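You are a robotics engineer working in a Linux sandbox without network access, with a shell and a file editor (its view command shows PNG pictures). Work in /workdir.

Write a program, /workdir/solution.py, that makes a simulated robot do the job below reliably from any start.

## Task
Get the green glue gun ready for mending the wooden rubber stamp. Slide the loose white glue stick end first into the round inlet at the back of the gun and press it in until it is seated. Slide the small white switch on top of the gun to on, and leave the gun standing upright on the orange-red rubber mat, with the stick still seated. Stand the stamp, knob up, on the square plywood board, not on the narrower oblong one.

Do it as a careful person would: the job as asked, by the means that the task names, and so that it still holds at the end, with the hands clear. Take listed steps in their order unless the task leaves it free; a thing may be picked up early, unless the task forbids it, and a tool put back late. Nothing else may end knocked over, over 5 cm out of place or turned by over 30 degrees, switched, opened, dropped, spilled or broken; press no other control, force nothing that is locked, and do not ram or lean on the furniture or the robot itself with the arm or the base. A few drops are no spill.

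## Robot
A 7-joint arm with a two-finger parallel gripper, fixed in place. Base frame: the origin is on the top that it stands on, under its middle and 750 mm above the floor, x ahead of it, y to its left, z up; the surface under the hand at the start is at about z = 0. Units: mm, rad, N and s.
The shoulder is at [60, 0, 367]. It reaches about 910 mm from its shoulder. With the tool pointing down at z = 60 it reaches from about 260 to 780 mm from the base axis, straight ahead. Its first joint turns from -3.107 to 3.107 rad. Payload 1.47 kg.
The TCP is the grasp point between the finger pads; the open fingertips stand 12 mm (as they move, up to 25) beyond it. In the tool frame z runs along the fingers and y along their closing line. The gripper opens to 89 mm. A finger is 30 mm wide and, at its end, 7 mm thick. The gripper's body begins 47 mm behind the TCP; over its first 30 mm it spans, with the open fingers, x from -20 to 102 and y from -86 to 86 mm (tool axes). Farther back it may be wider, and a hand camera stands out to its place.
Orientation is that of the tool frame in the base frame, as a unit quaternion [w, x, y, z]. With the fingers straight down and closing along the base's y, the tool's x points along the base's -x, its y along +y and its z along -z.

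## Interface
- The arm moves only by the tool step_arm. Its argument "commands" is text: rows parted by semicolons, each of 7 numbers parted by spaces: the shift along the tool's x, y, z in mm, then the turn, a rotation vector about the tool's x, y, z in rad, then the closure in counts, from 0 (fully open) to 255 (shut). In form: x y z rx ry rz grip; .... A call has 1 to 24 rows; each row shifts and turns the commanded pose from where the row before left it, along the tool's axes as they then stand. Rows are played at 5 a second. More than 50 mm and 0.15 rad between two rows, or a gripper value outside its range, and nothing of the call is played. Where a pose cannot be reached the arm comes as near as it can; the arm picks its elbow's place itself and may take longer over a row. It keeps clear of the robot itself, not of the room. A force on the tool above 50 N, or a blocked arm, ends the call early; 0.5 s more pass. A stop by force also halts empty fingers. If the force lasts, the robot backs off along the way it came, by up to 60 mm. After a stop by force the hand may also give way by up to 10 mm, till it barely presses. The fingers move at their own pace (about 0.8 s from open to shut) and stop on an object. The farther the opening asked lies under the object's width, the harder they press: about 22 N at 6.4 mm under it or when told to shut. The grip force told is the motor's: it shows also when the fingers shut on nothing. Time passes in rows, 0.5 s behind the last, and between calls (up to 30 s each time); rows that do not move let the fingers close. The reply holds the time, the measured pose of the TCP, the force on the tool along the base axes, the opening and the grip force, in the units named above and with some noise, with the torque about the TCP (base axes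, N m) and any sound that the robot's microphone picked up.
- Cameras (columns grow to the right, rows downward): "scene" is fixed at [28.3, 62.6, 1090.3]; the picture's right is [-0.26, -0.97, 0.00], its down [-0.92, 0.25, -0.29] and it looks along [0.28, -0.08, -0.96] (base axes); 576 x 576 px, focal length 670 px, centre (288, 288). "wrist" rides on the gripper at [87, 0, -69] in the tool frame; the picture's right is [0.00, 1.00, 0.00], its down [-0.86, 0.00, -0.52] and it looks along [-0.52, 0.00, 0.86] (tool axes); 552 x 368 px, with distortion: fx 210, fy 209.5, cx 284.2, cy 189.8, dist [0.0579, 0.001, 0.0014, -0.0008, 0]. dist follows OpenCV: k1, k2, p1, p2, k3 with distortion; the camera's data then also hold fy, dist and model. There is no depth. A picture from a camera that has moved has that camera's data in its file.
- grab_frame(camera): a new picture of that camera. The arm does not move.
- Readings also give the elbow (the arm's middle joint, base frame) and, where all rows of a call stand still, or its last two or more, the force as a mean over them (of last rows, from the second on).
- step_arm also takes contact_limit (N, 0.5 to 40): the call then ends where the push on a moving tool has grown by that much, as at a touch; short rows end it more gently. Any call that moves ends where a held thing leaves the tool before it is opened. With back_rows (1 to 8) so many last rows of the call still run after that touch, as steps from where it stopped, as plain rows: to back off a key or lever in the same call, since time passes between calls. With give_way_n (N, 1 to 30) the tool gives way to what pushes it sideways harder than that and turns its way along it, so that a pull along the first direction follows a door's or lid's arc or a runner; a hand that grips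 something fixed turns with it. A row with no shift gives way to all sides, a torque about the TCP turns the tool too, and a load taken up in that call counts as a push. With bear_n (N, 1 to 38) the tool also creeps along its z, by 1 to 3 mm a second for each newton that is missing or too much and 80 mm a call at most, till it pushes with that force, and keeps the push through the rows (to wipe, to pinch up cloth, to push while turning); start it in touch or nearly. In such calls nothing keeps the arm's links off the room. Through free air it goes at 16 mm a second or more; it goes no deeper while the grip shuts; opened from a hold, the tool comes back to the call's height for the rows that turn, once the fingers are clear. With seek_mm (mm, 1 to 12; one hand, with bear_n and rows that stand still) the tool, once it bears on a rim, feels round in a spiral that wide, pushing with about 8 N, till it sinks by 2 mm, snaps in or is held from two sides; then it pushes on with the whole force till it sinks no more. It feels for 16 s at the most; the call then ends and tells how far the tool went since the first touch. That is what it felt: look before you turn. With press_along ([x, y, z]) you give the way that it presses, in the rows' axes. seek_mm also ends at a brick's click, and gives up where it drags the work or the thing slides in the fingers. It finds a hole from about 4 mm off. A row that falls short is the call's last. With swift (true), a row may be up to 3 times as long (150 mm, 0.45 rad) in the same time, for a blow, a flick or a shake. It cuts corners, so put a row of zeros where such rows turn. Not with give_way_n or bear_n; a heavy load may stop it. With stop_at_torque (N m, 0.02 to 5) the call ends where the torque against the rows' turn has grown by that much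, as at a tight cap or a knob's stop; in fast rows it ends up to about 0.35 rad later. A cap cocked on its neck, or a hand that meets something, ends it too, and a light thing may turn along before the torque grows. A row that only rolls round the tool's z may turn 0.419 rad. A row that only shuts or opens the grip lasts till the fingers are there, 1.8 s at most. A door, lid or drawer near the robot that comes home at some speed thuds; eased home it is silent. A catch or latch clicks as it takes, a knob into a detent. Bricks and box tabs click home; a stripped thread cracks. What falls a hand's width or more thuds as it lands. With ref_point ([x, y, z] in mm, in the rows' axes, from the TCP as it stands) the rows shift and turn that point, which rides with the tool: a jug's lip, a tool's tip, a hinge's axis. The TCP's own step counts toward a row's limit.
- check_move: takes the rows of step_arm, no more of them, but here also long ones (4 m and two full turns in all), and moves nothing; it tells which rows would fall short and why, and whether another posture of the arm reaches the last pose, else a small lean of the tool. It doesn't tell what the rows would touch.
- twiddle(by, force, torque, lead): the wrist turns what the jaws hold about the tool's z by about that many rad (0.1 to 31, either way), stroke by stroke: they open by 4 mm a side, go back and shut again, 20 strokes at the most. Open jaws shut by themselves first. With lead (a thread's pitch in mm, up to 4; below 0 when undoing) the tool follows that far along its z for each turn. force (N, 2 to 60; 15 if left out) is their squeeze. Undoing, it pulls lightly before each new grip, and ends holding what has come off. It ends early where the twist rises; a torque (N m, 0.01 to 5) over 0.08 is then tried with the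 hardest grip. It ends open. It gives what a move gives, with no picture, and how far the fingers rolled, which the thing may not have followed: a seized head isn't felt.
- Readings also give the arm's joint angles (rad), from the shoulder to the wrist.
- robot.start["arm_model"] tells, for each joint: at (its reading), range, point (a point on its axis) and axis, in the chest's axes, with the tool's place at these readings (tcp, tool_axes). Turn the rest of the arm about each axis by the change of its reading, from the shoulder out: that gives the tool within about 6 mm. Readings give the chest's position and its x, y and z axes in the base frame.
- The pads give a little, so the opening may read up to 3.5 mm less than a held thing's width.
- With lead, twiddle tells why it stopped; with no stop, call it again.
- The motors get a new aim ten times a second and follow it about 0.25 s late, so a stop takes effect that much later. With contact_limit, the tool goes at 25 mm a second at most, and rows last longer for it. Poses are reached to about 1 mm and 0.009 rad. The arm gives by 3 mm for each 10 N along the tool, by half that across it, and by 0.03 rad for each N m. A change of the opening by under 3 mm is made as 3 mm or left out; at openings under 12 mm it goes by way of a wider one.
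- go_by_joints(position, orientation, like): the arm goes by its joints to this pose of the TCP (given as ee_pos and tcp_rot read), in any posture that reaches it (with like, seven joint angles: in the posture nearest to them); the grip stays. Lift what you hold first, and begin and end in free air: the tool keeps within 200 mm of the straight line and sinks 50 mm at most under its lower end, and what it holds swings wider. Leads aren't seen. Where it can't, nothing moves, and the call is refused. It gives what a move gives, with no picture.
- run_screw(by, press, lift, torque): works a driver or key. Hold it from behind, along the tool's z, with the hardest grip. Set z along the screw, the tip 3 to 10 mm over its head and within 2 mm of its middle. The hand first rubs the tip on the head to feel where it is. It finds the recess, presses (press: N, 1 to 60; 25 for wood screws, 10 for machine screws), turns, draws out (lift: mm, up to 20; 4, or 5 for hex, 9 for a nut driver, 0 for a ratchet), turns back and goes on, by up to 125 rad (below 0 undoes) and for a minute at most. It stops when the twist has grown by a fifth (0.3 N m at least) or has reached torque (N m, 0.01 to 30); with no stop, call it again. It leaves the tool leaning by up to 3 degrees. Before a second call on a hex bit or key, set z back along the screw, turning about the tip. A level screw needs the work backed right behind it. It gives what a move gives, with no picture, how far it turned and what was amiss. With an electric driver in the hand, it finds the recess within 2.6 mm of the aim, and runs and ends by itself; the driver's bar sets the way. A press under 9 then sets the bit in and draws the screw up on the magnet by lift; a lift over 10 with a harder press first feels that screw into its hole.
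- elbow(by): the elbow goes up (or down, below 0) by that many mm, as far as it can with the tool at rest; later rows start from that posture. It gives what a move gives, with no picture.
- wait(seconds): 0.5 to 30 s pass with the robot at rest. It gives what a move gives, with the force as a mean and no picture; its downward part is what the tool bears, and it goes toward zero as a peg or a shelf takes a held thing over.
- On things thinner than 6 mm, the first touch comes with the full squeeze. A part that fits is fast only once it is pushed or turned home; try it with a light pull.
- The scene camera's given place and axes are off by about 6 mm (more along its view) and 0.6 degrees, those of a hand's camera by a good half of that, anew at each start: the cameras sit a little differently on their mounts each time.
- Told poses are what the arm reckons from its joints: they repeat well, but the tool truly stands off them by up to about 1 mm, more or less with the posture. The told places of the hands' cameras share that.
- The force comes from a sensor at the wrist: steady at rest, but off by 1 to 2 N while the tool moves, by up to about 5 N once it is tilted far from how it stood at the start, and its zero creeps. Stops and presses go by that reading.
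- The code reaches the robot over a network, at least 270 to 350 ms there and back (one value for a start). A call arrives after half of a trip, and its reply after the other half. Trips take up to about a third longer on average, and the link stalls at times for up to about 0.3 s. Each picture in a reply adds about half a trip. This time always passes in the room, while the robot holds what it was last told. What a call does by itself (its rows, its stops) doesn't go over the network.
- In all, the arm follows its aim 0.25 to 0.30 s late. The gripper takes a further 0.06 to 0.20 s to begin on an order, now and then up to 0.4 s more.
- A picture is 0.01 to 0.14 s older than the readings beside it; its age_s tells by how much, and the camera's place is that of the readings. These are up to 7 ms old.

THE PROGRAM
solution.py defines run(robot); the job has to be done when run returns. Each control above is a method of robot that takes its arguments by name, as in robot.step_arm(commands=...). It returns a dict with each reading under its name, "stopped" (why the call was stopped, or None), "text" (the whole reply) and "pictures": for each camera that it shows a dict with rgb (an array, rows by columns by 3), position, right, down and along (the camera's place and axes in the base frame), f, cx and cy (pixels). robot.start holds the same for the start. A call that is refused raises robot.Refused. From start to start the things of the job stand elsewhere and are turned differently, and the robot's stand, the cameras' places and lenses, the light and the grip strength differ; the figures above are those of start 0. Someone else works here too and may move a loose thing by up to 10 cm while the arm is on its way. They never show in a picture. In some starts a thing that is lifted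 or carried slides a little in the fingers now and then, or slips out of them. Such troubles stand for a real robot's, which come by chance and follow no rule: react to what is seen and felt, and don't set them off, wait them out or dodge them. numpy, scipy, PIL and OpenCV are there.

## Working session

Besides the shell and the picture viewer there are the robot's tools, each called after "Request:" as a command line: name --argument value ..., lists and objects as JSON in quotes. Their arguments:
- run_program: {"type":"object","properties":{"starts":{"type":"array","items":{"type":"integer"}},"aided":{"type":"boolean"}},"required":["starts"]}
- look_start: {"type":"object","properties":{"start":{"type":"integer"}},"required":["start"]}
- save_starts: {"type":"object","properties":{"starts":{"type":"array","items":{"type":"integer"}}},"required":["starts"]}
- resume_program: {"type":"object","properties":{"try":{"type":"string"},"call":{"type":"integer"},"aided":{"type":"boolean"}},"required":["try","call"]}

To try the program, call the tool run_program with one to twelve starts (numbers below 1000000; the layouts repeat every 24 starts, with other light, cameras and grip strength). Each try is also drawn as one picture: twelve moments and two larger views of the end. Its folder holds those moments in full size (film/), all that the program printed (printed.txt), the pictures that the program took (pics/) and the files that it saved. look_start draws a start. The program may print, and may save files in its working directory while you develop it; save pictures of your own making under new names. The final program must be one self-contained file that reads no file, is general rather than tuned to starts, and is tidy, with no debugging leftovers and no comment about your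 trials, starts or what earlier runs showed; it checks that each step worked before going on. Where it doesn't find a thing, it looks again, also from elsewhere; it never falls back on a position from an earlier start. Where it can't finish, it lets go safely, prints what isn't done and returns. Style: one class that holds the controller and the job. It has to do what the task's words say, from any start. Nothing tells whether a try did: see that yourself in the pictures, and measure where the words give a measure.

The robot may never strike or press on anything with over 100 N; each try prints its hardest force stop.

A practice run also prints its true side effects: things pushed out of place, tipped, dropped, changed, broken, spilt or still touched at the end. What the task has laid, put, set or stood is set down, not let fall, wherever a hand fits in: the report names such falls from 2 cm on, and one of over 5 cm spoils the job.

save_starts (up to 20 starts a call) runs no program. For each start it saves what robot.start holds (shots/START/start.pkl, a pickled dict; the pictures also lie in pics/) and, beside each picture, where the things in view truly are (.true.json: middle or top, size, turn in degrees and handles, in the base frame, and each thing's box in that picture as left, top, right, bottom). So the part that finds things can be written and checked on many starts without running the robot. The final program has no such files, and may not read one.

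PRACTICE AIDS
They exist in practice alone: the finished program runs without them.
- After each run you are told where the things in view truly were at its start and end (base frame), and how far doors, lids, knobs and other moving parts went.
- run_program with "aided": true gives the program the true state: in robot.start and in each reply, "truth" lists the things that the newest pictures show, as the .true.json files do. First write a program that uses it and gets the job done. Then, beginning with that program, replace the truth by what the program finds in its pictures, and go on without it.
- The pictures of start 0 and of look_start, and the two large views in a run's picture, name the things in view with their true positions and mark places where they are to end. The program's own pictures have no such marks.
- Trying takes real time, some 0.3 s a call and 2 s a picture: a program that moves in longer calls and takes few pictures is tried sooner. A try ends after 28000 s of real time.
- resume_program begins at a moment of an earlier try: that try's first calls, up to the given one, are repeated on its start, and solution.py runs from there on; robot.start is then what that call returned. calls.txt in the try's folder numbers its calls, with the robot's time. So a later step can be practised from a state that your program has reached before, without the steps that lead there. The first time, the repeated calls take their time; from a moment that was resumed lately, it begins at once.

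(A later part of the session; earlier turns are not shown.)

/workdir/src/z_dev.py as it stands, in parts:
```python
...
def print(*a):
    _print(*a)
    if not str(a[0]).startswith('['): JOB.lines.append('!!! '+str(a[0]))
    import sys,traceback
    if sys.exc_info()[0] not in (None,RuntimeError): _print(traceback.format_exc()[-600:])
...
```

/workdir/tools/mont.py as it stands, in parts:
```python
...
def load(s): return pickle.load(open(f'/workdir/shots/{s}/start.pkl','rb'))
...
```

Request:
run_program --starts '[1012,2029,3046,4063,5080,6097,7114,8131,9148,10165,11182,12199]'

```text
start 1012: the program ran to its end; ended at 537 s after 415 calls; force stops 0; side effects: stamp tipped; stamp was not pressed home; picture: runs/049_start1012/film.png
truly, at the start (base frame, mm): hot melt stick middle [318.0, 78.0, 5.0], turned -135.0 degrees; glue gun inlet top [431.0, -173.0, 95.0], turned -166.0 degrees; glue gun switch middle [397.0, -185.0, 117.0], slid to 0.0 (shut 0.0, open 9.0); rubber stamp middle [194.0, 148.0, 38.0], turned -145.0 degrees; plywood coaster blank middle [198.0, 325.0, 3.0], turned 9.0 degrees; glue gun middle [448.0, -166.0, 56.0], turned 19.0 degrees; iron rest top [156.0, -227.0, 6.0], turned 122.0 degrees; glue gun trigger middle [438.0, -170.0, 56.0], slid to -0.0 (shut 0.0, open 13.0); glue drip tile middle [503.0, 8.0, 3.0], turned 49.0 degrees; dryer switch middle [647.0, 53.0, 58.0], slid to 0.0 (shut 0.0, open 9.0); flat paste brush middle [547.0, 301.0, 87.0], turned 45.0 degrees
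truly, at the end (base frame, mm): hot melt stick middle [227.0, -213.0, 100.0], turned -89.0 degrees; glue gun inlet top [177.0, -214.0, 101.0], turned 38.0 degrees; glue gun switch middle [204.0, -214.0, 123.0], slid to 9.0 (shut 0.0, open 9.0); rubber stamp middle [155.0, 204.0, 15.0], turned -129.0 degrees; plywood coaster blank middle [198.0, 325.0, 3.0], turned 9.0 degrees; glue gun middle [158.0, -215.0, 62.0], turned 180.0 degrees; iron rest top [156.0, -227.0, 6.0], turned 122.0 degrees; silicone iron rest middle [156.0, -227.0, 3.0], turned 122.0 degrees
truly, parts that move: glue gun switch slides from 0 (shut) to 9 (open) mm: 0 at the start, 0 to 9 on the way, 9 at the end; glue gun trigger slides from 0 (shut) to 13 (open) mm: -0 at the start, -0 to -0 on the way, -0 at the end; dryer switch slides from 0 (shut) to 9 (open) mm: 0 at the start, 0 to 0 on the way, 0 at the end; glue pump slides from 0 (shut) to 13 (open) mm: -0 at the start, -0 to -0 on the way, -0 at the end
Setback: the stamp has slipped out of the fingers.
Setback: the arm stopped short: out of reach.
Setback: the fallen stamp is out of reach.
Setback: the fallen stamp is out of reach.
Setback: the fallen stamp is out of reach.
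Setback: the fallen stamp is out of reach.
Setback: the fallen stamp is out of reach.
Setback: the fallen stamp is out of reach.
Setback: the fallen stamp is out of reach.
Setback: the fallen stamp is out of reach.
Not done: stand the stamp on the board.

start 2029: the program ran to its end; ended at 286 s after 209 calls; force stops 0; side effects: none; picture: runs/049_start2029/film.png
truly, at the start (base frame, mm): hot melt stick middle [247.0, 7.0, 5.0], turned -135.0 degrees; glue gun inlet top [379.0, -219.0, 95.0], turned 147.0 degrees; glue gun switch middle [415.0, -221.0, 117.0], slid to 0.0 (shut 0.0, open 9.0); rubber stamp middle [178.0, 98.0, 38.0], turned 143.0 degrees; plywood coaster blank middle [309.0, 57.0, 3.0], turned 28.0 degrees; glue gun middle [360.0, -219.0, 56.0], turned 178.0 degrees; iron rest top [99.0, -246.0, 6.0], turned -131.0 degrees; flat paste brush middle [477.0, 230.0, 87.0], turned 45.0 degrees; glue pump middle [627.0, 264.0, 166.0], slid to -0.0 (shut 0.0, open 13.0); brush pot middle [495.0, 212.0, 40.0], turned 45.0 degrees; dryer switch middle [576.0, -18.0, 58.0], slid to 0.0 (shut 0.0, open 9.0); plywood offcut middle [400.0, 329.0, 2.0], turned 131.0 degrees
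truly, at the end (base frame, mm): hot melt stick middle [161.0, -278.0, 100.0], turned -115.0 degrees; glue gun inlet top [115.0, -256.0, 101.0], turned -21.0 degrees; glue gun switch middle [140.0, -268.0, 123.0], slid to 9.0 (shut 0.0, open 9.0); rubber stamp middle [308.0, 55.0, 43.0], turned 115.0 degrees; plywood coaster blank middle [309.0, 57.0, 3.0], turned 28.0 degrees; glue gun middle [98.0, -248.0, 62.0], turned 154.0 degrees; silicone iron rest middle [99.0, -246.0, 3.0], turned -131.0 degrees
truly, parts that move: glue gun switch slides from 0 (shut) to 9 (open) mm: 0 at the start, 0 to 9 on the way, 9 at the end; glue pump slides from 0 (shut) to 13 (open) mm: -0 at the start, -0 to -0 on the way, -0 at the end; dryer switch slides from 0 (shut) to 9 (open) mm: 0 at the start, 0 to 0 on the way, 0 at the end; glue gun trigger slides from 0 (shut) to 13 (open) mm: -0 at the start, -0 to -0 on the way, -0 at the end
The job is done.

start 3046: the program ran to its end; ended at 290 s after 213 calls; force stops 0; side effects: none; picture: runs/049_start3046/film.png
truly, at the start (base frame, mm): hot melt stick middle [354.0, 42.0, 5.0], turned -135.0 degrees; glue gun inlet top [372.0, -109.0, 95.0], turned -19.0 degrees; glue gun switch middle [406.0, -120.0, 117.0], slid to 0.0 (shut 0.0, open 9.0); rubber stamp middle [190.0, 47.0, 38.0], turned -26.0 degrees; plywood coaster blank middle [276.0, 165.0, 3.0], turned 61.0 degrees; glue gun middle [354.0, -103.0, 56.0], turned 162.0 degrees; iron rest top [226.0, -281.0, 6.0], turned -39.0 degrees; silicone iron rest middle [226.0, -281.0, 3.0], turned -39.0 degrees; glue gun trigger middle [365.0, -107.0, 56.0], slid to -0.0 (shut 0.0, open 13.0)
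truly, at the end (base frame, mm): hot melt stick middle [282.0, -237.0, 100.0], turned -53.0 degrees; glue gun inlet top [241.0, -267.0, 101.0], turned 31.0 degrees; glue gun switch middle [263.0, -251.0, 123.0], slid to 9.0 (shut 0.0, open 9.0); rubber stamp middle [274.0, 163.0, 43.0], turned -6.0 degrees; plywood coaster blank middle [277.0, 165.0, 3.0], turned 61.0 degrees; glue gun middle [226.0, -278.0, 62.0], turned -145.0 degrees; iron rest top [226.0, -281.0, 6.0], turned -39.0 degrees; silicone iron rest middle [226.0, -281.0, 3.0], turned -39.0 degrees
truly, parts that move: glue gun switch slides from 0 (shut) to 9 (open) mm: 0 at the start, 0 to 9 on the way, 9 at the end; glue gun trigger slides from 0 (shut) to 13 (open) mm: -0 at the start, -0 to -0 on the way, -0 at the end; dryer switch slides from 0 (shut) to 9 (open) mm: 0 at the start, 0 to 0 on the way, 0 at the end
The job is done.

start 4063: the program ran to its end; ended at 349 s after 240 calls; force stops 0; side effects: none; picture: runs/049_start4063/film.png
truly, at the start (base frame, mm): hot melt stick middle [270.0, -120.0, 5.0], turned -90.0 degrees; glue gun inlet top [539.0, -252.0, 95.0], turned 163.0 degrees; glue gun switch middle [504.0, -243.0, 117.0], slid to 0.0 (shut 0.0, open 9.0); rubber stamp middle [338.0, 15.0, 38.0], turned 111.0 degrees; plywood coaster blank middle [200.0, 24.0, 3.0], turned -118.0 degrees; glue gun middle [557.0, -257.0, 56.0], turned -15.0 degrees; iron rest top [235.0, -368.0, 6.0], turned -171.0 degrees; silicone iron rest middle [235.0, -368.0, 3.0], turned -171.0 degrees
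truly, at the end (base frame, mm): hot melt stick middle [263.0, -430.0, 100.0], turned -156.0 degrees; glue gun inlet top [243.0, -384.0, 101.0], turned -24.0 degrees; glue gun switch middle [254.0, -409.0, 123.0], slid to 9.0 (shut 0.0, open 9.0); rubber stamp middle [201.0, 25.0, 43.0], turned 117.0 degrees; plywood coaster blank middle [200.0, 24.0, 3.0], turned -118.0 degrees; glue gun middle [235.0, -367.0, 62.0], turned 114.0 degrees; iron rest top [235.0, -368.0, 6.0], turned -171.0 degrees; silicone iron rest middle [235.0, -368.0, 3.0], turned -171.0 degrees
truly, parts that move: glue gun switch slides from 0 (shut) to 9 (open) mm: 0 at the start, 0 to 9 on the way, 9 at the end; glue gun trigger slides from 0 (shut) to 13 (open) mm: -0 at the start, -0 to -0 on the way, -0 at the end; dryer switch slides from 0 (shut) to 9 (open) mm: 0 at the start, 0 to 0 on the way, 0 at the end; glue pump slides from 0 (shut) to 13 (open) mm: -0 at the start, -0 to -0 on the way, -0 at the end
Setback: the fingers have missed the stick.
The job is done.

start 5080: the program ran to its end; ended at 273 s after 215 calls; force stops 0; side effects: none; picture: runs/049_start5080/film.png
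truly, at the start (base frame, mm): hot melt stick middle [318.0, 78.0, 5.0], turned -135.0 degrees; glue gun inlet top [429.0, -96.0, 95.0], turned 159.0 degrees; glue gun switch middle [394.0, -84.0, 117.0], slid to 0.0 (shut 0.0, open 9.0); rubber stamp middle [197.0, 218.0, 38.0], turned 21.0 degrees; plywood coaster blank middle [378.0, 153.0, 3.0], turned 116.0 degrees; glue gun middle [447.0, -102.0, 56.0], turned -19.0 degrees; iron rest top [197.0, -196.0, 6.0], turned -162.0 degrees; glue drip tile middle [503.0, 8.0, 3.0], turned 49.0 degrees; dryer switch middle [647.0, 53.0, 58.0], slid to 0.0 (shut 0.0, open 9.0); craft dryer middle [665.0, 71.0, 27.0], turned 45.0 degrees
truly, at the end (base frame, mm): hot melt stick middle [219.0, -265.0, 100.0], turned -161.0 degrees; glue gun inlet top [204.0, -217.0, 101.0], turned -49.0 degrees; glue gun switch middle [213.0, -242.0, 123.0], slid to 9.0 (shut 0.0, open 9.0); rubber stamp middle [379.0, 153.0, 43.0], turned -11.0 degrees; plywood coaster blank middle [378.0, 153.0, 3.0], turned 116.0 degrees; glue gun middle [198.0, -199.0, 62.0], turned 108.0 degrees; silicone iron rest middle [197.0, -196.0, 3.0], turned -162.0 degrees
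truly, parts that move: glue gun switch slides from 0 (shut) to 9 (open) mm: 0 at the start, 0 to 9 on the way, 9 at the end; dryer switch slides from 0 (shut) to 9 (open) mm: 0 at the start, 0 to 0 on the way, 0 at the end; glue gun trigger slides from 0 (shut) to 13 (open) mm: -0 at the start, -0 to -0 on the way, -0 at the end
The job is done.

start 6097: the program ran to its end; ended at 288 s after 213 calls; force stops 0; side effects: none; picture: runs/049_start6097/film.png
truly, at the start (base frame, mm): hot melt stick middle [220.0, 280.0, 5.0], turned -90.0 degrees; glue gun inlet top [420.0, 196.0, 95.0], turned -26.0 degrees; glue gun switch middle [455.0, 185.0, 117.0], slid to 0.0 (shut 0.0, open 9.0); rubber stamp middle [84.0, 427.0, 38.0], turned -9.0 degrees; plywood coaster blank middle [256.0, 376.0, 3.0], turned -151.0 degrees; glue gun middle [402.0, 201.0, 56.0], turned 162.0 degrees; iron rest top [350.0, -36.0, 6.0], turned -152.0 degrees; flat paste brush middle [224.0, 600.0, 87.0], turned 90.0 degrees; dryer switch middle [470.0, 495.0, 58.0], slid to 0.0 (shut 0.0, open 9.0); glue pump middle [306.0, 730.0, 166.0], slid to -0.0 (shut 0.0, open 13.0); glue drip tile middle [400.0, 362.0, 3.0], turned 94.0 degrees; brush pot middle [250.0, 600.0, 40.0], turned 90.0 degrees
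truly, at the end (base frame, mm): hot melt stick middle [398.0, -85.0, 100.0], turned -136.0 degrees; glue gun inlet top [364.0, -48.0, 101.0], turned -54.0 degrees; glue gun switch middle [383.0, -68.0, 123.0], slid to 9.0 (shut 0.0, open 9.0); rubber stamp middle [257.0, 376.0, 43.0], turned -33.0 degrees; plywood coaster blank middle [256.0, 376.0, 3.0], turned -151.0 degrees; glue gun middle [351.0, -35.0, 62.0], turned 134.0 degrees; silicone iron rest middle [350.0, -36.0, 3.0], turned -152.0 degrees
truly, parts that move: glue gun switch slides from 0 (shut) to 9 (open) mm: 0 at the start, 0 to 9 on the way, 9 at the end; dryer switch slides from 0 (shut) to 9 (open) mm: 0 at the start, 0 to 0 on the way, 0 at the end; glue pump slides from 0 (shut) to 13 (open) mm: -0 at the start, -0 to -0 on the way, -0 at the end; glue gun trigger slides from 0 (shut) to 13 (open) mm: -0 at the start, -0 to -0 on the way, -0 at the end
The job is done.

start 7114: the program ran to its end; ended at 308 s after 212 calls; force stops 0; side effects: none; picture: runs/049_start7114/film.png
truly, at the start (base frame, mm): hot melt stick middle [318.0, 78.0, 5.0], turned -135.0 degrees; glue gun inlet top [429.0, -96.0, 95.0], turned -76.0 degrees; glue gun switch middle [442.0, -130.0, 117.0], slid to 0.0 (shut 0.0, open 9.0); rubber stamp middle [187.0, 323.0, 38.0], turned 84.0 degrees; plywood coaster blank middle [436.0, 97.0, 3.0], turned 51.0 degrees; glue gun middle [422.0, -78.0, 56.0], turned 111.0 degrees; iron rest top [232.0, -204.0, 6.0], turned -133.0 degrees
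truly, at the end (base frame, mm): hot melt stick middle [281.0, -251.0, 100.0], turned -133.0 degrees; glue gun inlet top [245.0, -216.0, 101.0], turned -70.0 degrees; glue gun switch middle [265.0, -234.0, 123.0], slid to 9.0 (shut 0.0, open 9.0); rubber stamp middle [436.0, 97.0, 43.0], turned 31.0 degrees; plywood coaster blank middle [436.0, 97.0, 3.0], turned 51.0 degrees; glue gun middle [231.0, -203.0, 62.0], turned 136.0 degrees; iron rest top [232.0, -204.0, 6.0], turned -133.0 degrees; silicone iron rest middle [232.0, -204.0, 3.0], turned -133.0 degrees
truly, parts that move: glue gun switch slides from 0 (shut) to 9 (open) mm: 0 at the start, 0 to 9 on the way, 9 at the end; glue gun trigger slides from 0 (shut) to 13 (open) mm: -0 at the start, -0 to -0 on the way, -0 at the end; dryer switch slides from 0 (shut) to 9 (open) mm: 0 at the start, 0 to 0 on the way, 0 at the end
The job is done.

start 8131: the program ran to its end; ended at 292 s after 213 calls; force stops 0; side effects: none; picture: runs/049_start8131/film.png
truly, at the start (base frame, mm): hot melt stick middle [170.0, 280.0, 5.0], turned -90.0 degrees; glue gun inlet top [401.0, 165.0, 95.0], turned 152.0 degrees; glue gun switch middle [367.0, 176.0, 117.0], slid to 0.0 (shut 0.0, open 9.0); rubber stamp middle [204.0, 371.0, 38.0], turned 162.0 degrees; plywood coaster blank middle [307.0, 482.0, 3.0], turned -153.0 degrees; glue gun middle [420.0, 159.0, 56.0], turned -19.0 degrees; iron rest top [376.0, -46.0, 6.0], turned -132.0 degrees; flat paste brush middle [174.0, 600.0, 87.0], turned 90.0 degrees; glue pump middle [256.0, 730.0, 166.0], slid to -0.0 (shut 0.0, open 13.0)
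truly, at the end (base frame, mm): hot melt stick middle [426.0, -91.0, 100.0], turned 48.0 degrees; glue gun inlet top [389.0, -58.0, 101.0], turned -45.0 degrees; glue gun switch middle [409.0, -76.0, 123.0], slid to 9.0 (shut 0.0, open 9.0); rubber stamp middle [306.0, 482.0, 43.0], turned 156.0 degrees; plywood coaster blank middle [307.0, 482.0, 3.0], turned -153.0 degrees; glue gun middle [374.0, -45.0, 62.0], turned 138.0 degrees; iron rest top [376.0, -46.0, 6.0], turned -132.0 degrees; silicone iron rest middle [376.0, -46.0, 3.0], turned -132.0 degrees
truly, parts that move: glue gun switch slides from 0 (shut) to 9 (open) mm: 0 at the start, 0 to 9 on the way, 9 at the end; glue pump slides from 0 (shut) to 13 (open) mm: -0 at the start, -0 to -0 on the way, -0 at the end; dryer switch slides from 0 (shut) to 9 (open) mm: 0 at the start, 0 to 0 on the way, 0 at the end; glue gun trigger slides from 0 (shut) to 13 (open) mm: -0 at the start, -0 to -0 on the way, -0 at the end
The job is done.

start 9148: the program ran to its end; ended at 297 s after 232 calls; force stops 0; side effects: none; picture: runs/049_start9148/film.png
truly, at the start (base frame, mm): hot melt stick middle [318.0, 78.0, 5.0], turned -135.0 degrees; glue gun inlet top [431.0, -173.0, 95.0], turned -166.0 degrees; glue gun switch middle [397.0, -185.0, 117.0], slid to 0.0 (shut 0.0, open 9.0); rubber stamp middle [194.0, 148.0, 38.0], turned -145.0 degrees; plywood coaster blank middle [198.0, 325.0, 3.0], turned 9.0 degrees; glue gun middle [448.0, -166.0, 56.0], turned 19.0 degrees; iron rest top [156.0, -227.0, 6.0], turned 123.0 degrees; silicone iron rest middle [156.0, -227.0, 3.0], turned 123.0 degrees
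truly, at the end (base frame, mm): hot melt stick middle [221.0, -202.0, 100.0], turned -73.0 degrees; glue gun inlet top [173.0, -216.0, 101.0], turned 6.0 degrees; glue gun switch middle [199.0, -208.0, 123.0], slid to 9.0 (shut 0.0, open 9.0); rubber stamp middle [198.0, 327.0, 43.0], turned -125.0 degrees; plywood coaster blank middle [198.0, 325.0, 3.0], turned 9.0 degrees; glue gun middle [155.0, -221.0, 62.0], turned -164.0 degrees; iron rest top [156.0, -227.0, 6.0], turned 122.0 degrees; silicone iron rest middle [156.0, -227.0, 3.0], turned 122.0 degrees
truly, parts that move: glue gun switch slides from 0 (shut) to 9 (open) mm: 0 at the start, 0 to 9 on the way, 9 at the end; dryer switch slides from 0 (shut) to 9 (open) mm: 0 at the start, 0 to 0 on the way, 0 at the end; glue gun trigger slides from 0 (shut) to 13 (open) mm: -0 at the start, -0 to -0 on the way, -0 at the end
The job is done.

start 10165: the program ran to its end; ended at 293 s after 204 calls; force stops 0; side effects: none; picture: runs/049_start10165/film.png
truly, at the start (base frame, mm): hot melt stick middle [247.0, 7.0, 5.0], turned -135.0 degrees; glue gun inlet top [379.0, -219.0, 95.0], turned 147.0 degrees; glue gun switch middle [415.0, -221.0, 117.0], slid to 0.0 (shut 0.0, open 9.0); rubber stamp middle [178.0, 98.0, 38.0], turned 143.0 degrees; plywood coaster blank middle [309.0, 57.0, 3.0], turned 28.0 degrees; glue gun middle [360.0, -219.0, 56.0], turned 178.0 degrees; iron rest top [99.0, -246.0, 6.0], turned -131.0 degrees; glue drip tile middle [433.0, -62.0, 3.0], turned 49.0 degrees; dryer switch middle [576.0, -18.0, 58.0], slid to 0.0 (shut 0.0, open 9.0); craft dryer middle [594.0, 0.0, 27.0], turned 45.0 degrees
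truly, at the end (base frame, mm): hot melt stick middle [154.0, -294.0, 100.0], turned -128.0 degrees; glue gun inlet top [115.0, -262.0, 101.0], turned -56.0 degrees; glue gun switch middle [135.0, -279.0, 123.0], slid to 8.9 (shut 0.0, open 9.0); rubber stamp middle [310.0, 59.0, 43.0], turned 116.0 degrees; plywood coaster blank middle [309.0, 57.0, 3.0], turned 28.0 degrees; glue gun middle [100.0, -250.0, 62.0], turned 140.0 degrees; silicone iron rest middle [99.0, -246.0, 3.0], turned -131.0 degrees
truly, parts that move: glue gun switch slides from 0 (shut) to 9 (open) mm: 0 at the start, 0 to 9 on the way, 8.9 at the end; dryer switch slides from 0 (shut) to 9 (open) mm: 0 at the start, 0 to 0 on the way, 0 at the end; glue gun trigger slides from 0 (shut) to 13 (open) mm: -0 at the start, -0 to -0 on the way, -0 at the end; glue pump slides from 0 (shut) to 13 (open) mm: -0 at the start, -0 to -0 on the way, -0 at the end
The job is done.

start 11182: the program ran to its end; ended at 303 s after 205 calls; force stops 0; side effects: none; picture: runs/049_start11182/film.png
truly, at the start (base frame, mm): hot melt stick middle [354.0, 42.0, 5.0], turned -135.0 degrees; glue gun inlet top [372.0, -109.0, 95.0], turned -19.0 degrees; glue gun switch middle [406.0, -120.0, 117.0], slid to 0.0 (shut 0.0, open 9.0); rubber stamp middle [190.0, 47.0, 38.0], turned -26.0 degrees; plywood coaster blank middle [277.0, 165.0, 3.0], turned 61.0 degrees; glue gun middle [354.0, -103.0, 56.0], turned 162.0 degrees; iron rest top [226.0, -281.0, 6.0], turned -39.0 degrees
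truly, at the end (base frame, mm): hot melt stick middle [282.0, -234.0, 100.0], turned 120.0 degrees; glue gun inlet top [240.0, -261.0, 101.0], turned 56.0 degrees; glue gun switch middle [263.0, -247.0, 123.0], slid to 9.0 (shut 0.0, open 9.0); rubber stamp middle [273.0, 163.0, 43.0], turned -9.0 degrees; plywood coaster blank middle [277.0, 165.0, 3.0], turned 61.0 degrees; glue gun middle [224.0, -271.0, 62.0], turned -148.0 degrees; iron rest top [226.0, -281.0, 6.0], turned -39.0 degrees; silicone iron rest middle [226.0, -281.0, 3.0], turned -39.0 degrees
truly, parts that move: glue gun switch slides from 0 (shut) to 9 (open) mm: 0 at the start, 0 to 9 on the way, 9 at the end; glue gun trigger slides from 0 (shut) to 13 (open) mm: -0 at the start, -0 to -0 on the way, -0 at the end; dryer switch slides from 0 (shut) to 9 (open) mm: 0 at the start, 0 to 0 on the way, 0 at the end
The job is done.

start 12199: the program ran to its end; ended at 286 s after 218 calls; force stops 0; side effects: none; picture: runs/049_start12199/film.png
truly, at the start (base frame, mm): hot melt stick middle [270.0, -120.0, 5.0], turned -90.0 degrees; glue gun inlet top [539.0, -252.0, 95.0], turned 163.0 degrees; glue gun switch middle [504.0, -243.0, 117.0], slid to 0.0 (shut 0.0, open 9.0); rubber stamp middle [338.0, 15.0, 38.0], turned 111.0 degrees; plywood coaster blank middle [200.0, 24.0, 3.0], turned -118.0 degrees; glue gun middle [558.0, -256.0, 56.0], turned -15.0 degrees; iron rest top [235.0, -368.0, 6.0], turned -171.0 degrees
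truly, at the end (base frame, mm): hot melt stick middle [260.0, -432.0, 100.0], turned -156.0 degrees; glue gun inlet top [242.0, -385.0, 101.0], turned -27.0 degrees; glue gun switch middle [252.0, -410.0, 123.0], slid to 9.0 (shut 0.0, open 9.0); rubber stamp middle [200.0, 24.0, 43.0], turned 117.0 degrees; plywood coaster blank middle [200.0, 24.0, 3.0], turned -118.0 degrees; glue gun middle [234.0, -368.0, 62.0], turned 113.0 degrees; silicone iron rest middle [235.0, -368.0, 3.0], turned -171.0 degrees
truly, parts that move: glue gun switch slides from 0 (shut) to 9 (open) mm: 0 at the start, 0 to 9 on the way, 9 at the end; glue gun trigger slides from 0 (shut) to 13 (open) mm: -0 at the start, -0 to -0 on the way, -0 at the end; dryer switch slides from 0 (shut) to 9 (open) mm: 0 at the start, 0 to 0 on the way, 0 at the end; glue pump slides from 0 (shut) to 13 (open) mm: -0 at the start, -0 to -0 on the way, -0 at the end
The job is done.
```

View /workdir/runs/049_start1012/film.png

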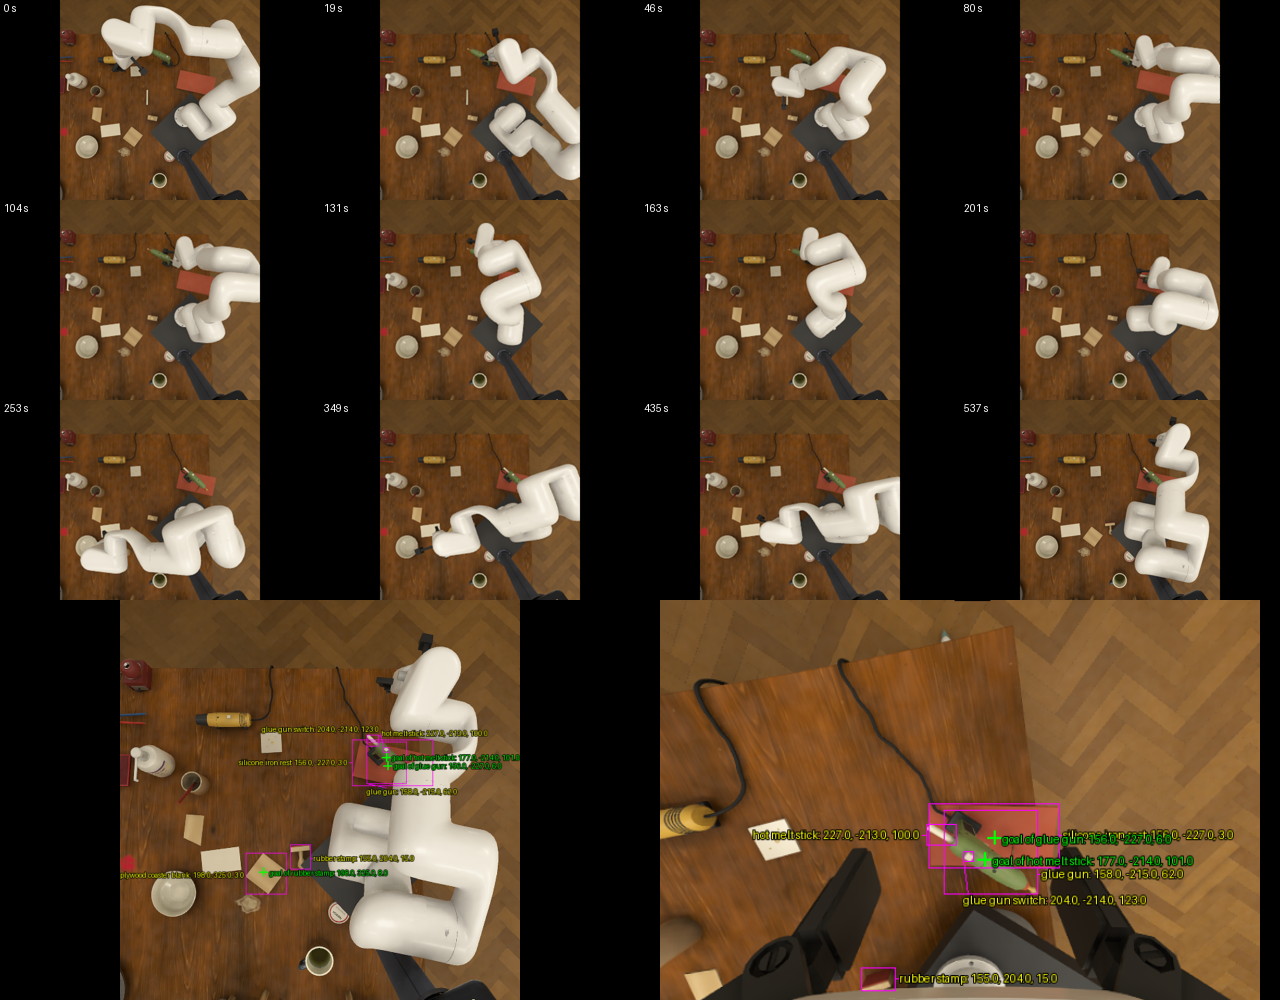

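```bash
cd /workdir
sed -n 180,245p runs/049_start1012/calls.txt | awk '{printf "%s:%s:%s  ",$1,$2,$4} END{print ""}'; ls runs/049_start1012/pics/*wrist.png | sed 's/.*\///' | tr '\n' ' '
```

```text
180:238.4:step_arm  181:240.5:step_arm  182:240.9:grab_frame  183:241.7:check_move  184:248.2:step_arm  185:250.7:step_arm  186:251.1:grab_frame  187:251.7:check_move  188:253.2:step_arm  189:255.4:go_by_joints  190:255.8:check_move  191:258.7:step_arm  192:259.0:grab_frame  193:259.6:check_move  194:263.3:step_arm  195:263.6:grab_frame  196:264.2:check_move  197:266.5:step_arm  198:266.8:grab_frame  199:269.7:check_move  200:271.4:step_arm  201:271.7:check_move  202:274.3:step_arm  203:274.6:grab_frame  204:276.0:step_arm  205:278.9:step_arm  206:280.2:step_arm  207:281.6:step_arm  208:283.0:step_arm  209:283.6:check_move  210:285.1:step_arm  211:286.6:step_arm  212:287.9:step_arm  213:288.3:check_move  214:289.6:step_arm  215:290.0:check_move  216:293.1:step_arm  217:293.5:grab_frame  218:294.2:check_move  219:295.6:step_arm  220:297.4:go_by_joints  221:297.8:check_move  222:300.7:step_arm  223:301.0:grab_frame  224:301.6:check_move  225:305.3:step_arm  226:305.7:grab_frame  227:306.2:check_move  228:308.6:step_arm  229:309.0:grab_frame  230:311.6:check_move  231:313.3:step_arm  232:313.7:check_move  233:314.1:check_move  234:315.5:step_arm  235:317.8:go_by_joints  236:320.3:step_arm  237:320.6:check_move  238:322.9:step_arm  239:324.8:go_by_joints  240:325.2:check_move  241:327.1:step_arm  242:327.4:grab_frame  243:328.0:check_move  244:329.6:step_arm  245:331.2:go_by_joints  
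000_wrist.png 006_wrist.png 010_wrist.png 014_wrist.png 017_wrist.png 021_wrist.png 024_wrist.png 030_wrist.png 033_wrist.png 041_wrist.png 049_wrist.png 053_wrist.png 057_wrist.png 060_wrist.png 070_wrist.png 072_wrist.png 081_wrist.png 097_wrist.png 114_wrist.png 118_wrist.png 121_wrist.png 124_wrist.png 130_wrist.png 135_wrist.png 138_wrist.png 141_wrist.png 143_wrist.png 145_wrist.png 147_wrist.png 149_wrist.png 152_wrist.png 154_wrist.png 156_wrist.png 158_wrist.png 160_wrist.png 163_wrist.png 165_wrist.png 167_wrist.png 169_wrist.png 171_wrist.png 174_wrist.png 176_wrist.png 178_wrist.png 180_wrist.png 182_wrist.png 183_wrist.png 195_wrist.png 199_wrist.png 213_wrist.png 217_wrist.png 224_wrist.png 227_wrist.png 230_wrist.png 236_wrist.png 251_wrist.png 258_wrist.png 261_wrist.png 264_wrist.png 278_wrist.png 285_wrist.png 288_wrist.png 291_wrist.png 301_wrist.png 307_wrist.png 310_wrist.png 313_wrist.png 323_wrist.png 329_wrist.png 332_wrist.png 336_wrist.png 345_wrist.png 351_wrist.png 354_wrist.png 358_wrist.png 367_wrist.png 373_wrist.png 377_wrist.png 380_wrist.png 389_wrist.png 395_wrist.png 399_wrist.png 402_wrist.png 411_wrist.png 417_wrist.png 421_wrist.png 424_wrist.png 433_wrist.png 439_wrist.png 442_wrist.png 446_wrist.png 457_wrist.png 
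```

```bash
cd /workdir && python3 - <<'E'
import cv2,numpy as np,json
d='runs/049_start1012/pics/'
ims=[]
for n in ('230','236','251','258','261','264'):
    im=cv2.imread(d+n+'_wrist.png'); j=json.load(open(d+n+'_wrist.json')); print(n,np.round(j['position']),np.round(j['along'],2))
    cv2.putText(im,n,(5,20),0,.7,(0,255,255),2); ims.append(im)
cv2.imwrite('tmp/m1012.png',np.vstack([np.hstack(ims[:3]),np.hstack(ims[3:])]))
E
```

```text
230 [283. 252. 330.] [-0.34 -0.39 -0.86]
236 [299. 195. 217.] [-0.61 -0.24 -0.76]
251 [248. 449. 300.] [-0.2  -0.48 -0.86]
258 [177. 304. 330.] [ 0.13 -0.5  -0.85]
261 [335. 177. 330.] [-0.51  0.02 -0.86]
264 [287. 278. 330.] [-0.33 -0.4  -0.85]
```

View /workdir/tmp/m1012.png

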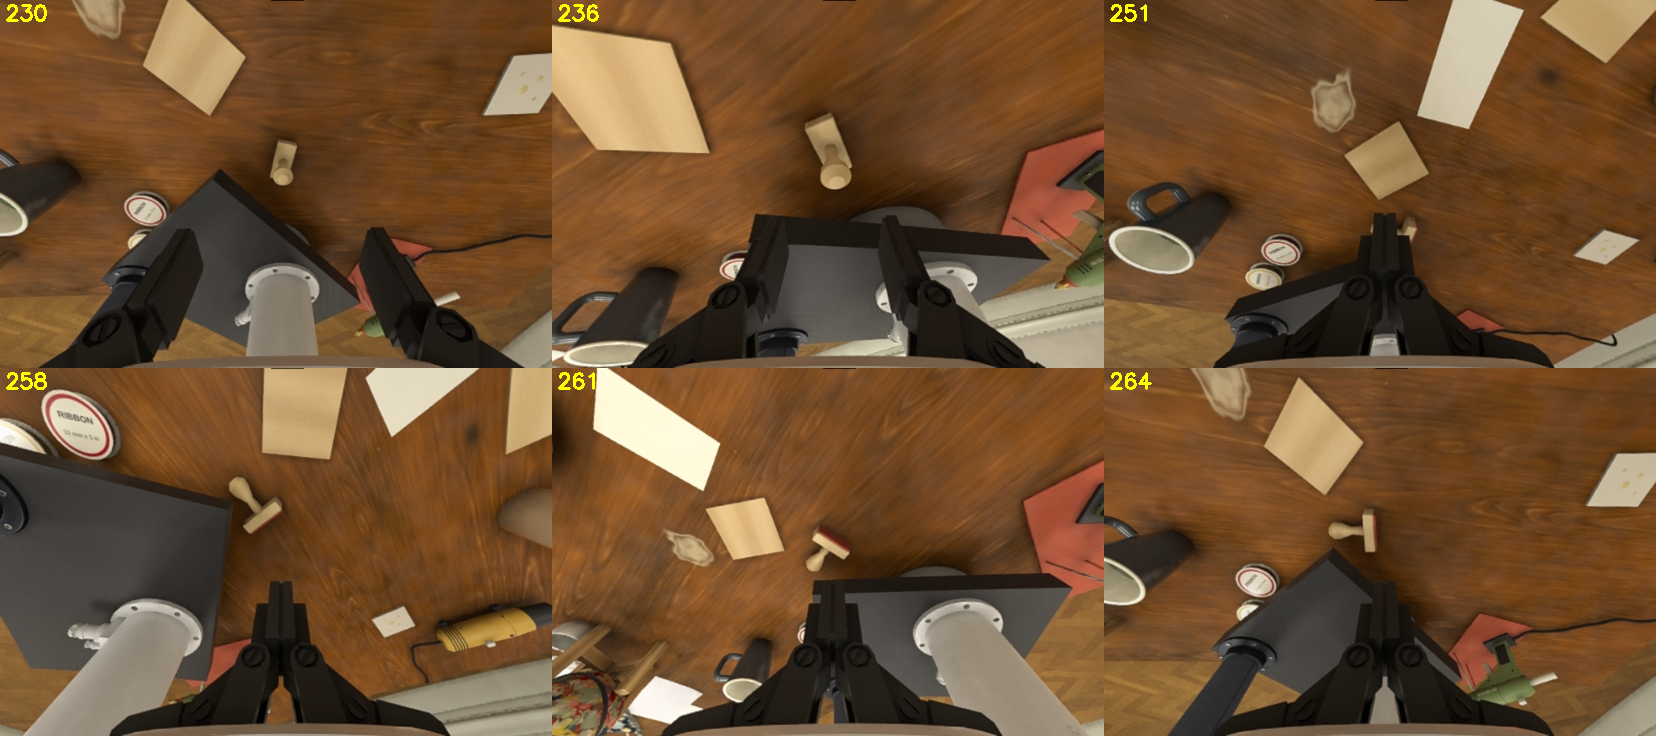

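```bash
cd /workdir && for s in 047_start129 047_start132 047_start133 048_start145 048_start146 049_start1012; do echo -n "$s go_by_joints: "; grep -c go_by_joints runs/$s/calls.txt; done; grep -l "stamp has sl" runs/*/printed.txt | tr '\n' ' '; echo; for f in $(grep -l "stamp has sl" runs/0[2-4]*/dev.txt); do echo $f; grep -B4 -A12 -m1 "stamp has sl" $f | grep -E "picked|plan the way|see_stamp|reply" | cut -c1-150 | head -5; done | head -60
```

```text
047_start129 go_by_joints: 4
047_start132 go_by_joints: 5
047_start133 go_by_joints: 5
048_start145 go_by_joints: 6
048_start146 go_by_joints: 6
049_start1012 go_by_joints: 22
runs/021_start0/printed.txt runs/028_start36/printed.txt runs/033_start0/printed.txt runs/033_start10/printed.txt runs/033_start3/printed.txt runs/036_start0/printed.txt runs/036_start10/printed.txt runs/036_start14/printed.txt runs/036_start2/printed.txt runs/036_start6/printed.txt runs/037_start1/printed.txt runs/037_start12/printed.txt runs/037_start17/printed.txt runs/037_start4/printed.txt runs/037_start6/printed.txt runs/037_start7/printed.txt runs/039_start25/printed.txt runs/047_start129/printed.txt runs/047_start132/printed.txt runs/047_start133/printed.txt runs/048_start145/printed.txt runs/048_start146/printed.txt runs/049_start1012/printed.txt 
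runs/021_start0/dev.txt
[450]   picked stamp 27.5 [155.4 328.3  72. ] polar [ 0. -0.  0.] j [ 0.6  0.3  0.6  2.7 -0.7  0.3  0.5]
[450]   plan the way to the board checks 1 cost 30.7 lift 23.0 turn 32.2 from [155.1 327.9] mid [277.5 196.7] to [479.8 203.5]
[460]    reply [480.2 203.9  94.1] F [-0.4, -0.7, 0.4] op 0.0 stopped in row 3: the held thing left the tool; the commanded pose is  []
runs/028_start36/dev.txt
[220]   picked stamp 27.7 [ 156.3 -226.8   79.2] polar [-0.6  0.   0. ] j [-0.7  0.  -0.4  3.   0.1  0.1  0.5]
[220]   plan the way to the board checks 1 cost 54.8 lift 95.0 turn 139.2 from [ 156.4 -226.1] mid [447.   13.2] to [164.9 332.8]
[232]    reply [ 296.8 -180.8  174.4] F [-0.2, -0.3, 0.2] op 0.0 stopped in row 3: the held thing left the tool; the commanded pose is  []
runs/033_start0/dev.txt
[55]   picked stamp 27.3 [154.7 329.5  79.4] polar [-2.4  0.  -0. ] j [ 1.   0.2  0.3  2.7 -0.2  0.2  2.6]
[55]   plan the way to the board checks 1 cost 16.3 lift 24.0 24.0 turn -48.5 from [155.2 329.3] mid [298.8 253.8] to [479.2 204.7]
[122]   picked stamp 27.3 [341.5 212.4  79.2] polar [-2.4 -0.  -0. ] j [ 0.5  0.2  0.2  2.7 -0.2  0.2  2.5]
[122]   plan the way to the board checks 1 cost 12.3 lift 24.0 24.0 turn -12.4 from [341.3 212.8] mid [409.3 214.3] to [479.7 204.3]
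runs/033_start10/dev.txt
[49]   picked stamp 27.6 [187.2 324.8  79.7] polar [0. 0. 0.] j [ 1.2  0.2 -0.   2.7  0.   0.2 -0. ]
[49]   plan the way to the board checks 1 cost 14.3 lift 24.0 24.0 turn -54.4 from [187.5 324.7] mid [316.6 222.3] to [437.6  96.5]
runs/033_start3/dev.txt
[51]   picked stamp 27.1 [ 502.9 -141.7   79.3] polar [ 0. -0. -0.] j [-0.1  0.5 -0.2  2.3  0.2  0.4 -0.2]
[51]   plan the way to the board checks 1 cost 16.8 lift 24.0 24.0 turn -17.3 from [ 502.9 -141.5] mid [ 441.5 -182.7] to [ 420.7 -251.9]
[105]   picked stamp on its side 27.6 [ 505.  -154.1   30.6] polar [ 1.2 -0.3  0.1] j [-0.4  0.7  0.1  2.1 -0.6  0.6 -0.6]
runs/036_start0/dev.txt
[67]   picked stamp 27.3 [155.1 328.8  79.3] polar [-2.4  0.  -0. ] j [ 0.9  0.2  0.3  2.7 -0.3  0.2  2.6]
[67]   plan the way to the board checks 1 cost 16.3 lift 24.0 24.0 turn -48.7 from [155.6 329.3] mid [299.2 253.8] to [479.5 204.9]
[111]   see_stamp #16 True stamp [0.9, 0.9, 0.93] [3.074e+02 2.713e+02 1.000e-01 0.000e+00] [307.0, 270.0, 38.0] 0
[128]   picked stamp 27.5 [308.9 271.6  79.8] polar [-2.4 -0.  -0. ] j [ 0.5  0.3  0.3  2.6 -0.3  0.3  2.6]
[128]   plan the way to the board checks 1 cost 12.3 lift 24.0 24.0 turn -21.6 from [309.  271.3] mid [394.7 249.5] to [479.6 204.2]
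runs/036_start10/dev.txt
[62]   picked stamp 27.6 [187.  324.7  79. ] polar [-0.  0. -0.] j [ 1.2  0.2  0.   2.7 -0.   0.2  0. ]
[62]   plan the way to the board checks 1 cost 14.3 lift 24.0 24.0 turn -53.8 from [187.5 324.5] mid [316.4 222.2] to [437.4  96.5]
[103]   see_stamp #16 False stamp [0.97, 0.92, 0.31] [259.1 253.    1.2   0. ] [287.0, 312.0, 38.0] 0
[150]   see_stamp #27 True stamp [0.74, 0.71, 0.79] [288.7 311.3   1.    0. ] [287.0, 312.0, 38.0] 0
[165]   picked stamp 27.6 [286.4 313.6  79.3] polar [ 0.6 -0.  -0. ] j [ 1.3  0.3 -0.3  2.5  0.3  0.3 -0.8]
runs/036_start14/dev.txt
[60]   picked stamp 27.6 [194.5 337.9  79.1] polar [-0.  0.  0.] j [ 1.2  0.3  0.   2.6 -0.   0.3  0. ]
[60]   plan the way to the board checks 1 cost 14.6 lift 24.0 24.0 turn 6.6 from [195.1 338.3] mid [187.1 380.2] to [174.7 422.1]
[96]   see_stamp #16 True stamp top [0.81, 0.69, 0.57] [182.9 448.4   2.9   5. ] [182.0, 448.0, 43.0] 0
runs/036_start2/dev.txt
[61]   picked stamp 27.8 [218.9 248.1  79.6] polar [-0.6  0.  -0. ] j [ 0.4  0.1  0.5  2.8 -0.4  0.2  0.8]
[61]   plan the way to the board checks 1 cost 12.7 lift 24.0 24.0 turn -35.3 from [219. 248.] mid [322.7 220.9] to [421.2 151.9]
[98]   see_stamp #16 True stamp [0.84, 0.92, 0.8] [287.9 212.    3.    0. ] [289.0, 208.0, 38.0] 0
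[113]   picked stamp 27.8 [290.1 210.2  78.7] polar [-0.6  0.  -0. ] j [ 0.6  0.2  0.1  2.8 -0.1  0.2  0.7]
[113]   plan the way to the board checks 1 cost 12.3 lift 24.0 24.0 turn -20.3 from [289.9 210.3] mid [356.2 189.7] to [421.3 151.9]
runs/036_start6/dev.txt
[68]   picked stamp 27.3 [316.7  28.7  79.1] polar [-2.4  0.  -0. ] j [-0.6  0.1  0.6  3.  -0.3  0.1  2.6]
[68]   plan the way to the board checks 1 cost 36.9 lift 24.0 24.0 turn -19.6 from [316.5  29. ] mid [354.8 -91.5] to [487.9 -95.9]
[119]   see_stamp #16 True stamp on its side [0.86, 0.89, 0.93] [576.2 -84.3   6.2   0. ] [575.0, -84.0, 16.0] 94
[130]    reply [640.8 -91.4 240.2] F [-0.1, 0.9, -1.3] op 50.0 None ['out of reach, approached as far as the arm can: row 5 (row 5: the arm is stretch
runs/037_start1/dev.txt
[62]   picked stamp 27.7 [ 85.  426.1  79. ] polar [-2.4 -0.   0. ] j [ 1.4  0.4  0.1  2.4 -0.1  0.4  2.4]
[62]   plan the way to the board checks 2 cost 150.2 lift 24.0 24.0 turn -64.3 from [ 85.  426.4] mid [131.4 266.7] to [255.  377.7]
[113]   see_stamp #16 True stamp on its side [0.78, 0.9, 0.81] [171.9 332.    3.3   0. ] [173.0, 331.0, 15.0] 91
[133]   picked stamp 27.7 [145.1 326.6  31.8] polar [ 2.  -0.2 -0.1] j [ 1.3  0.4 -0.1  2.6 -1.3  0.1 -0.8]
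[168]   see_stamp #20 True stamp [0.87, 0.98, 0.98] [149.5 329.6   0.7   0. ] [151.0, 328.0, 38.0] 0
runs/037_start12/dev.txt
[59]   picked stamp 27.7 [ 158.6 -226.2   79. ] polar [-0.6 -0.  -0. ] j [-0.7  0.  -0.4  3.   0.1  0.1  0.5]
[59]   plan the way to the board checks 1 cost 62.5 lift 140.0 61.8 turn 137.5 from [ 159.  -226.6] mid [357.   16.2] to [163.8 331.8]
[126]   see_stamp #16 False stamp [-0.28, 0.17, -0.08] [295.9 241.7   2.8   0. ] [288.0, 181.0, 89.0] 88
[168]   see_stamp #27 False stamp [-0.36, -0.3, -0.32] [ 1.769e+02  1.999e+02 -1.000e-01  0.000e+00] [288.0, 181.0, 89.0] 88
runs/037_start17/dev.txt
[60]   picked stamp 27.5 [ 206.6 -188.7   78.8] polar [ 0. -0. -0.] j [-0.4  0.  -0.5  3.   0.   0.1 -0. ]
```

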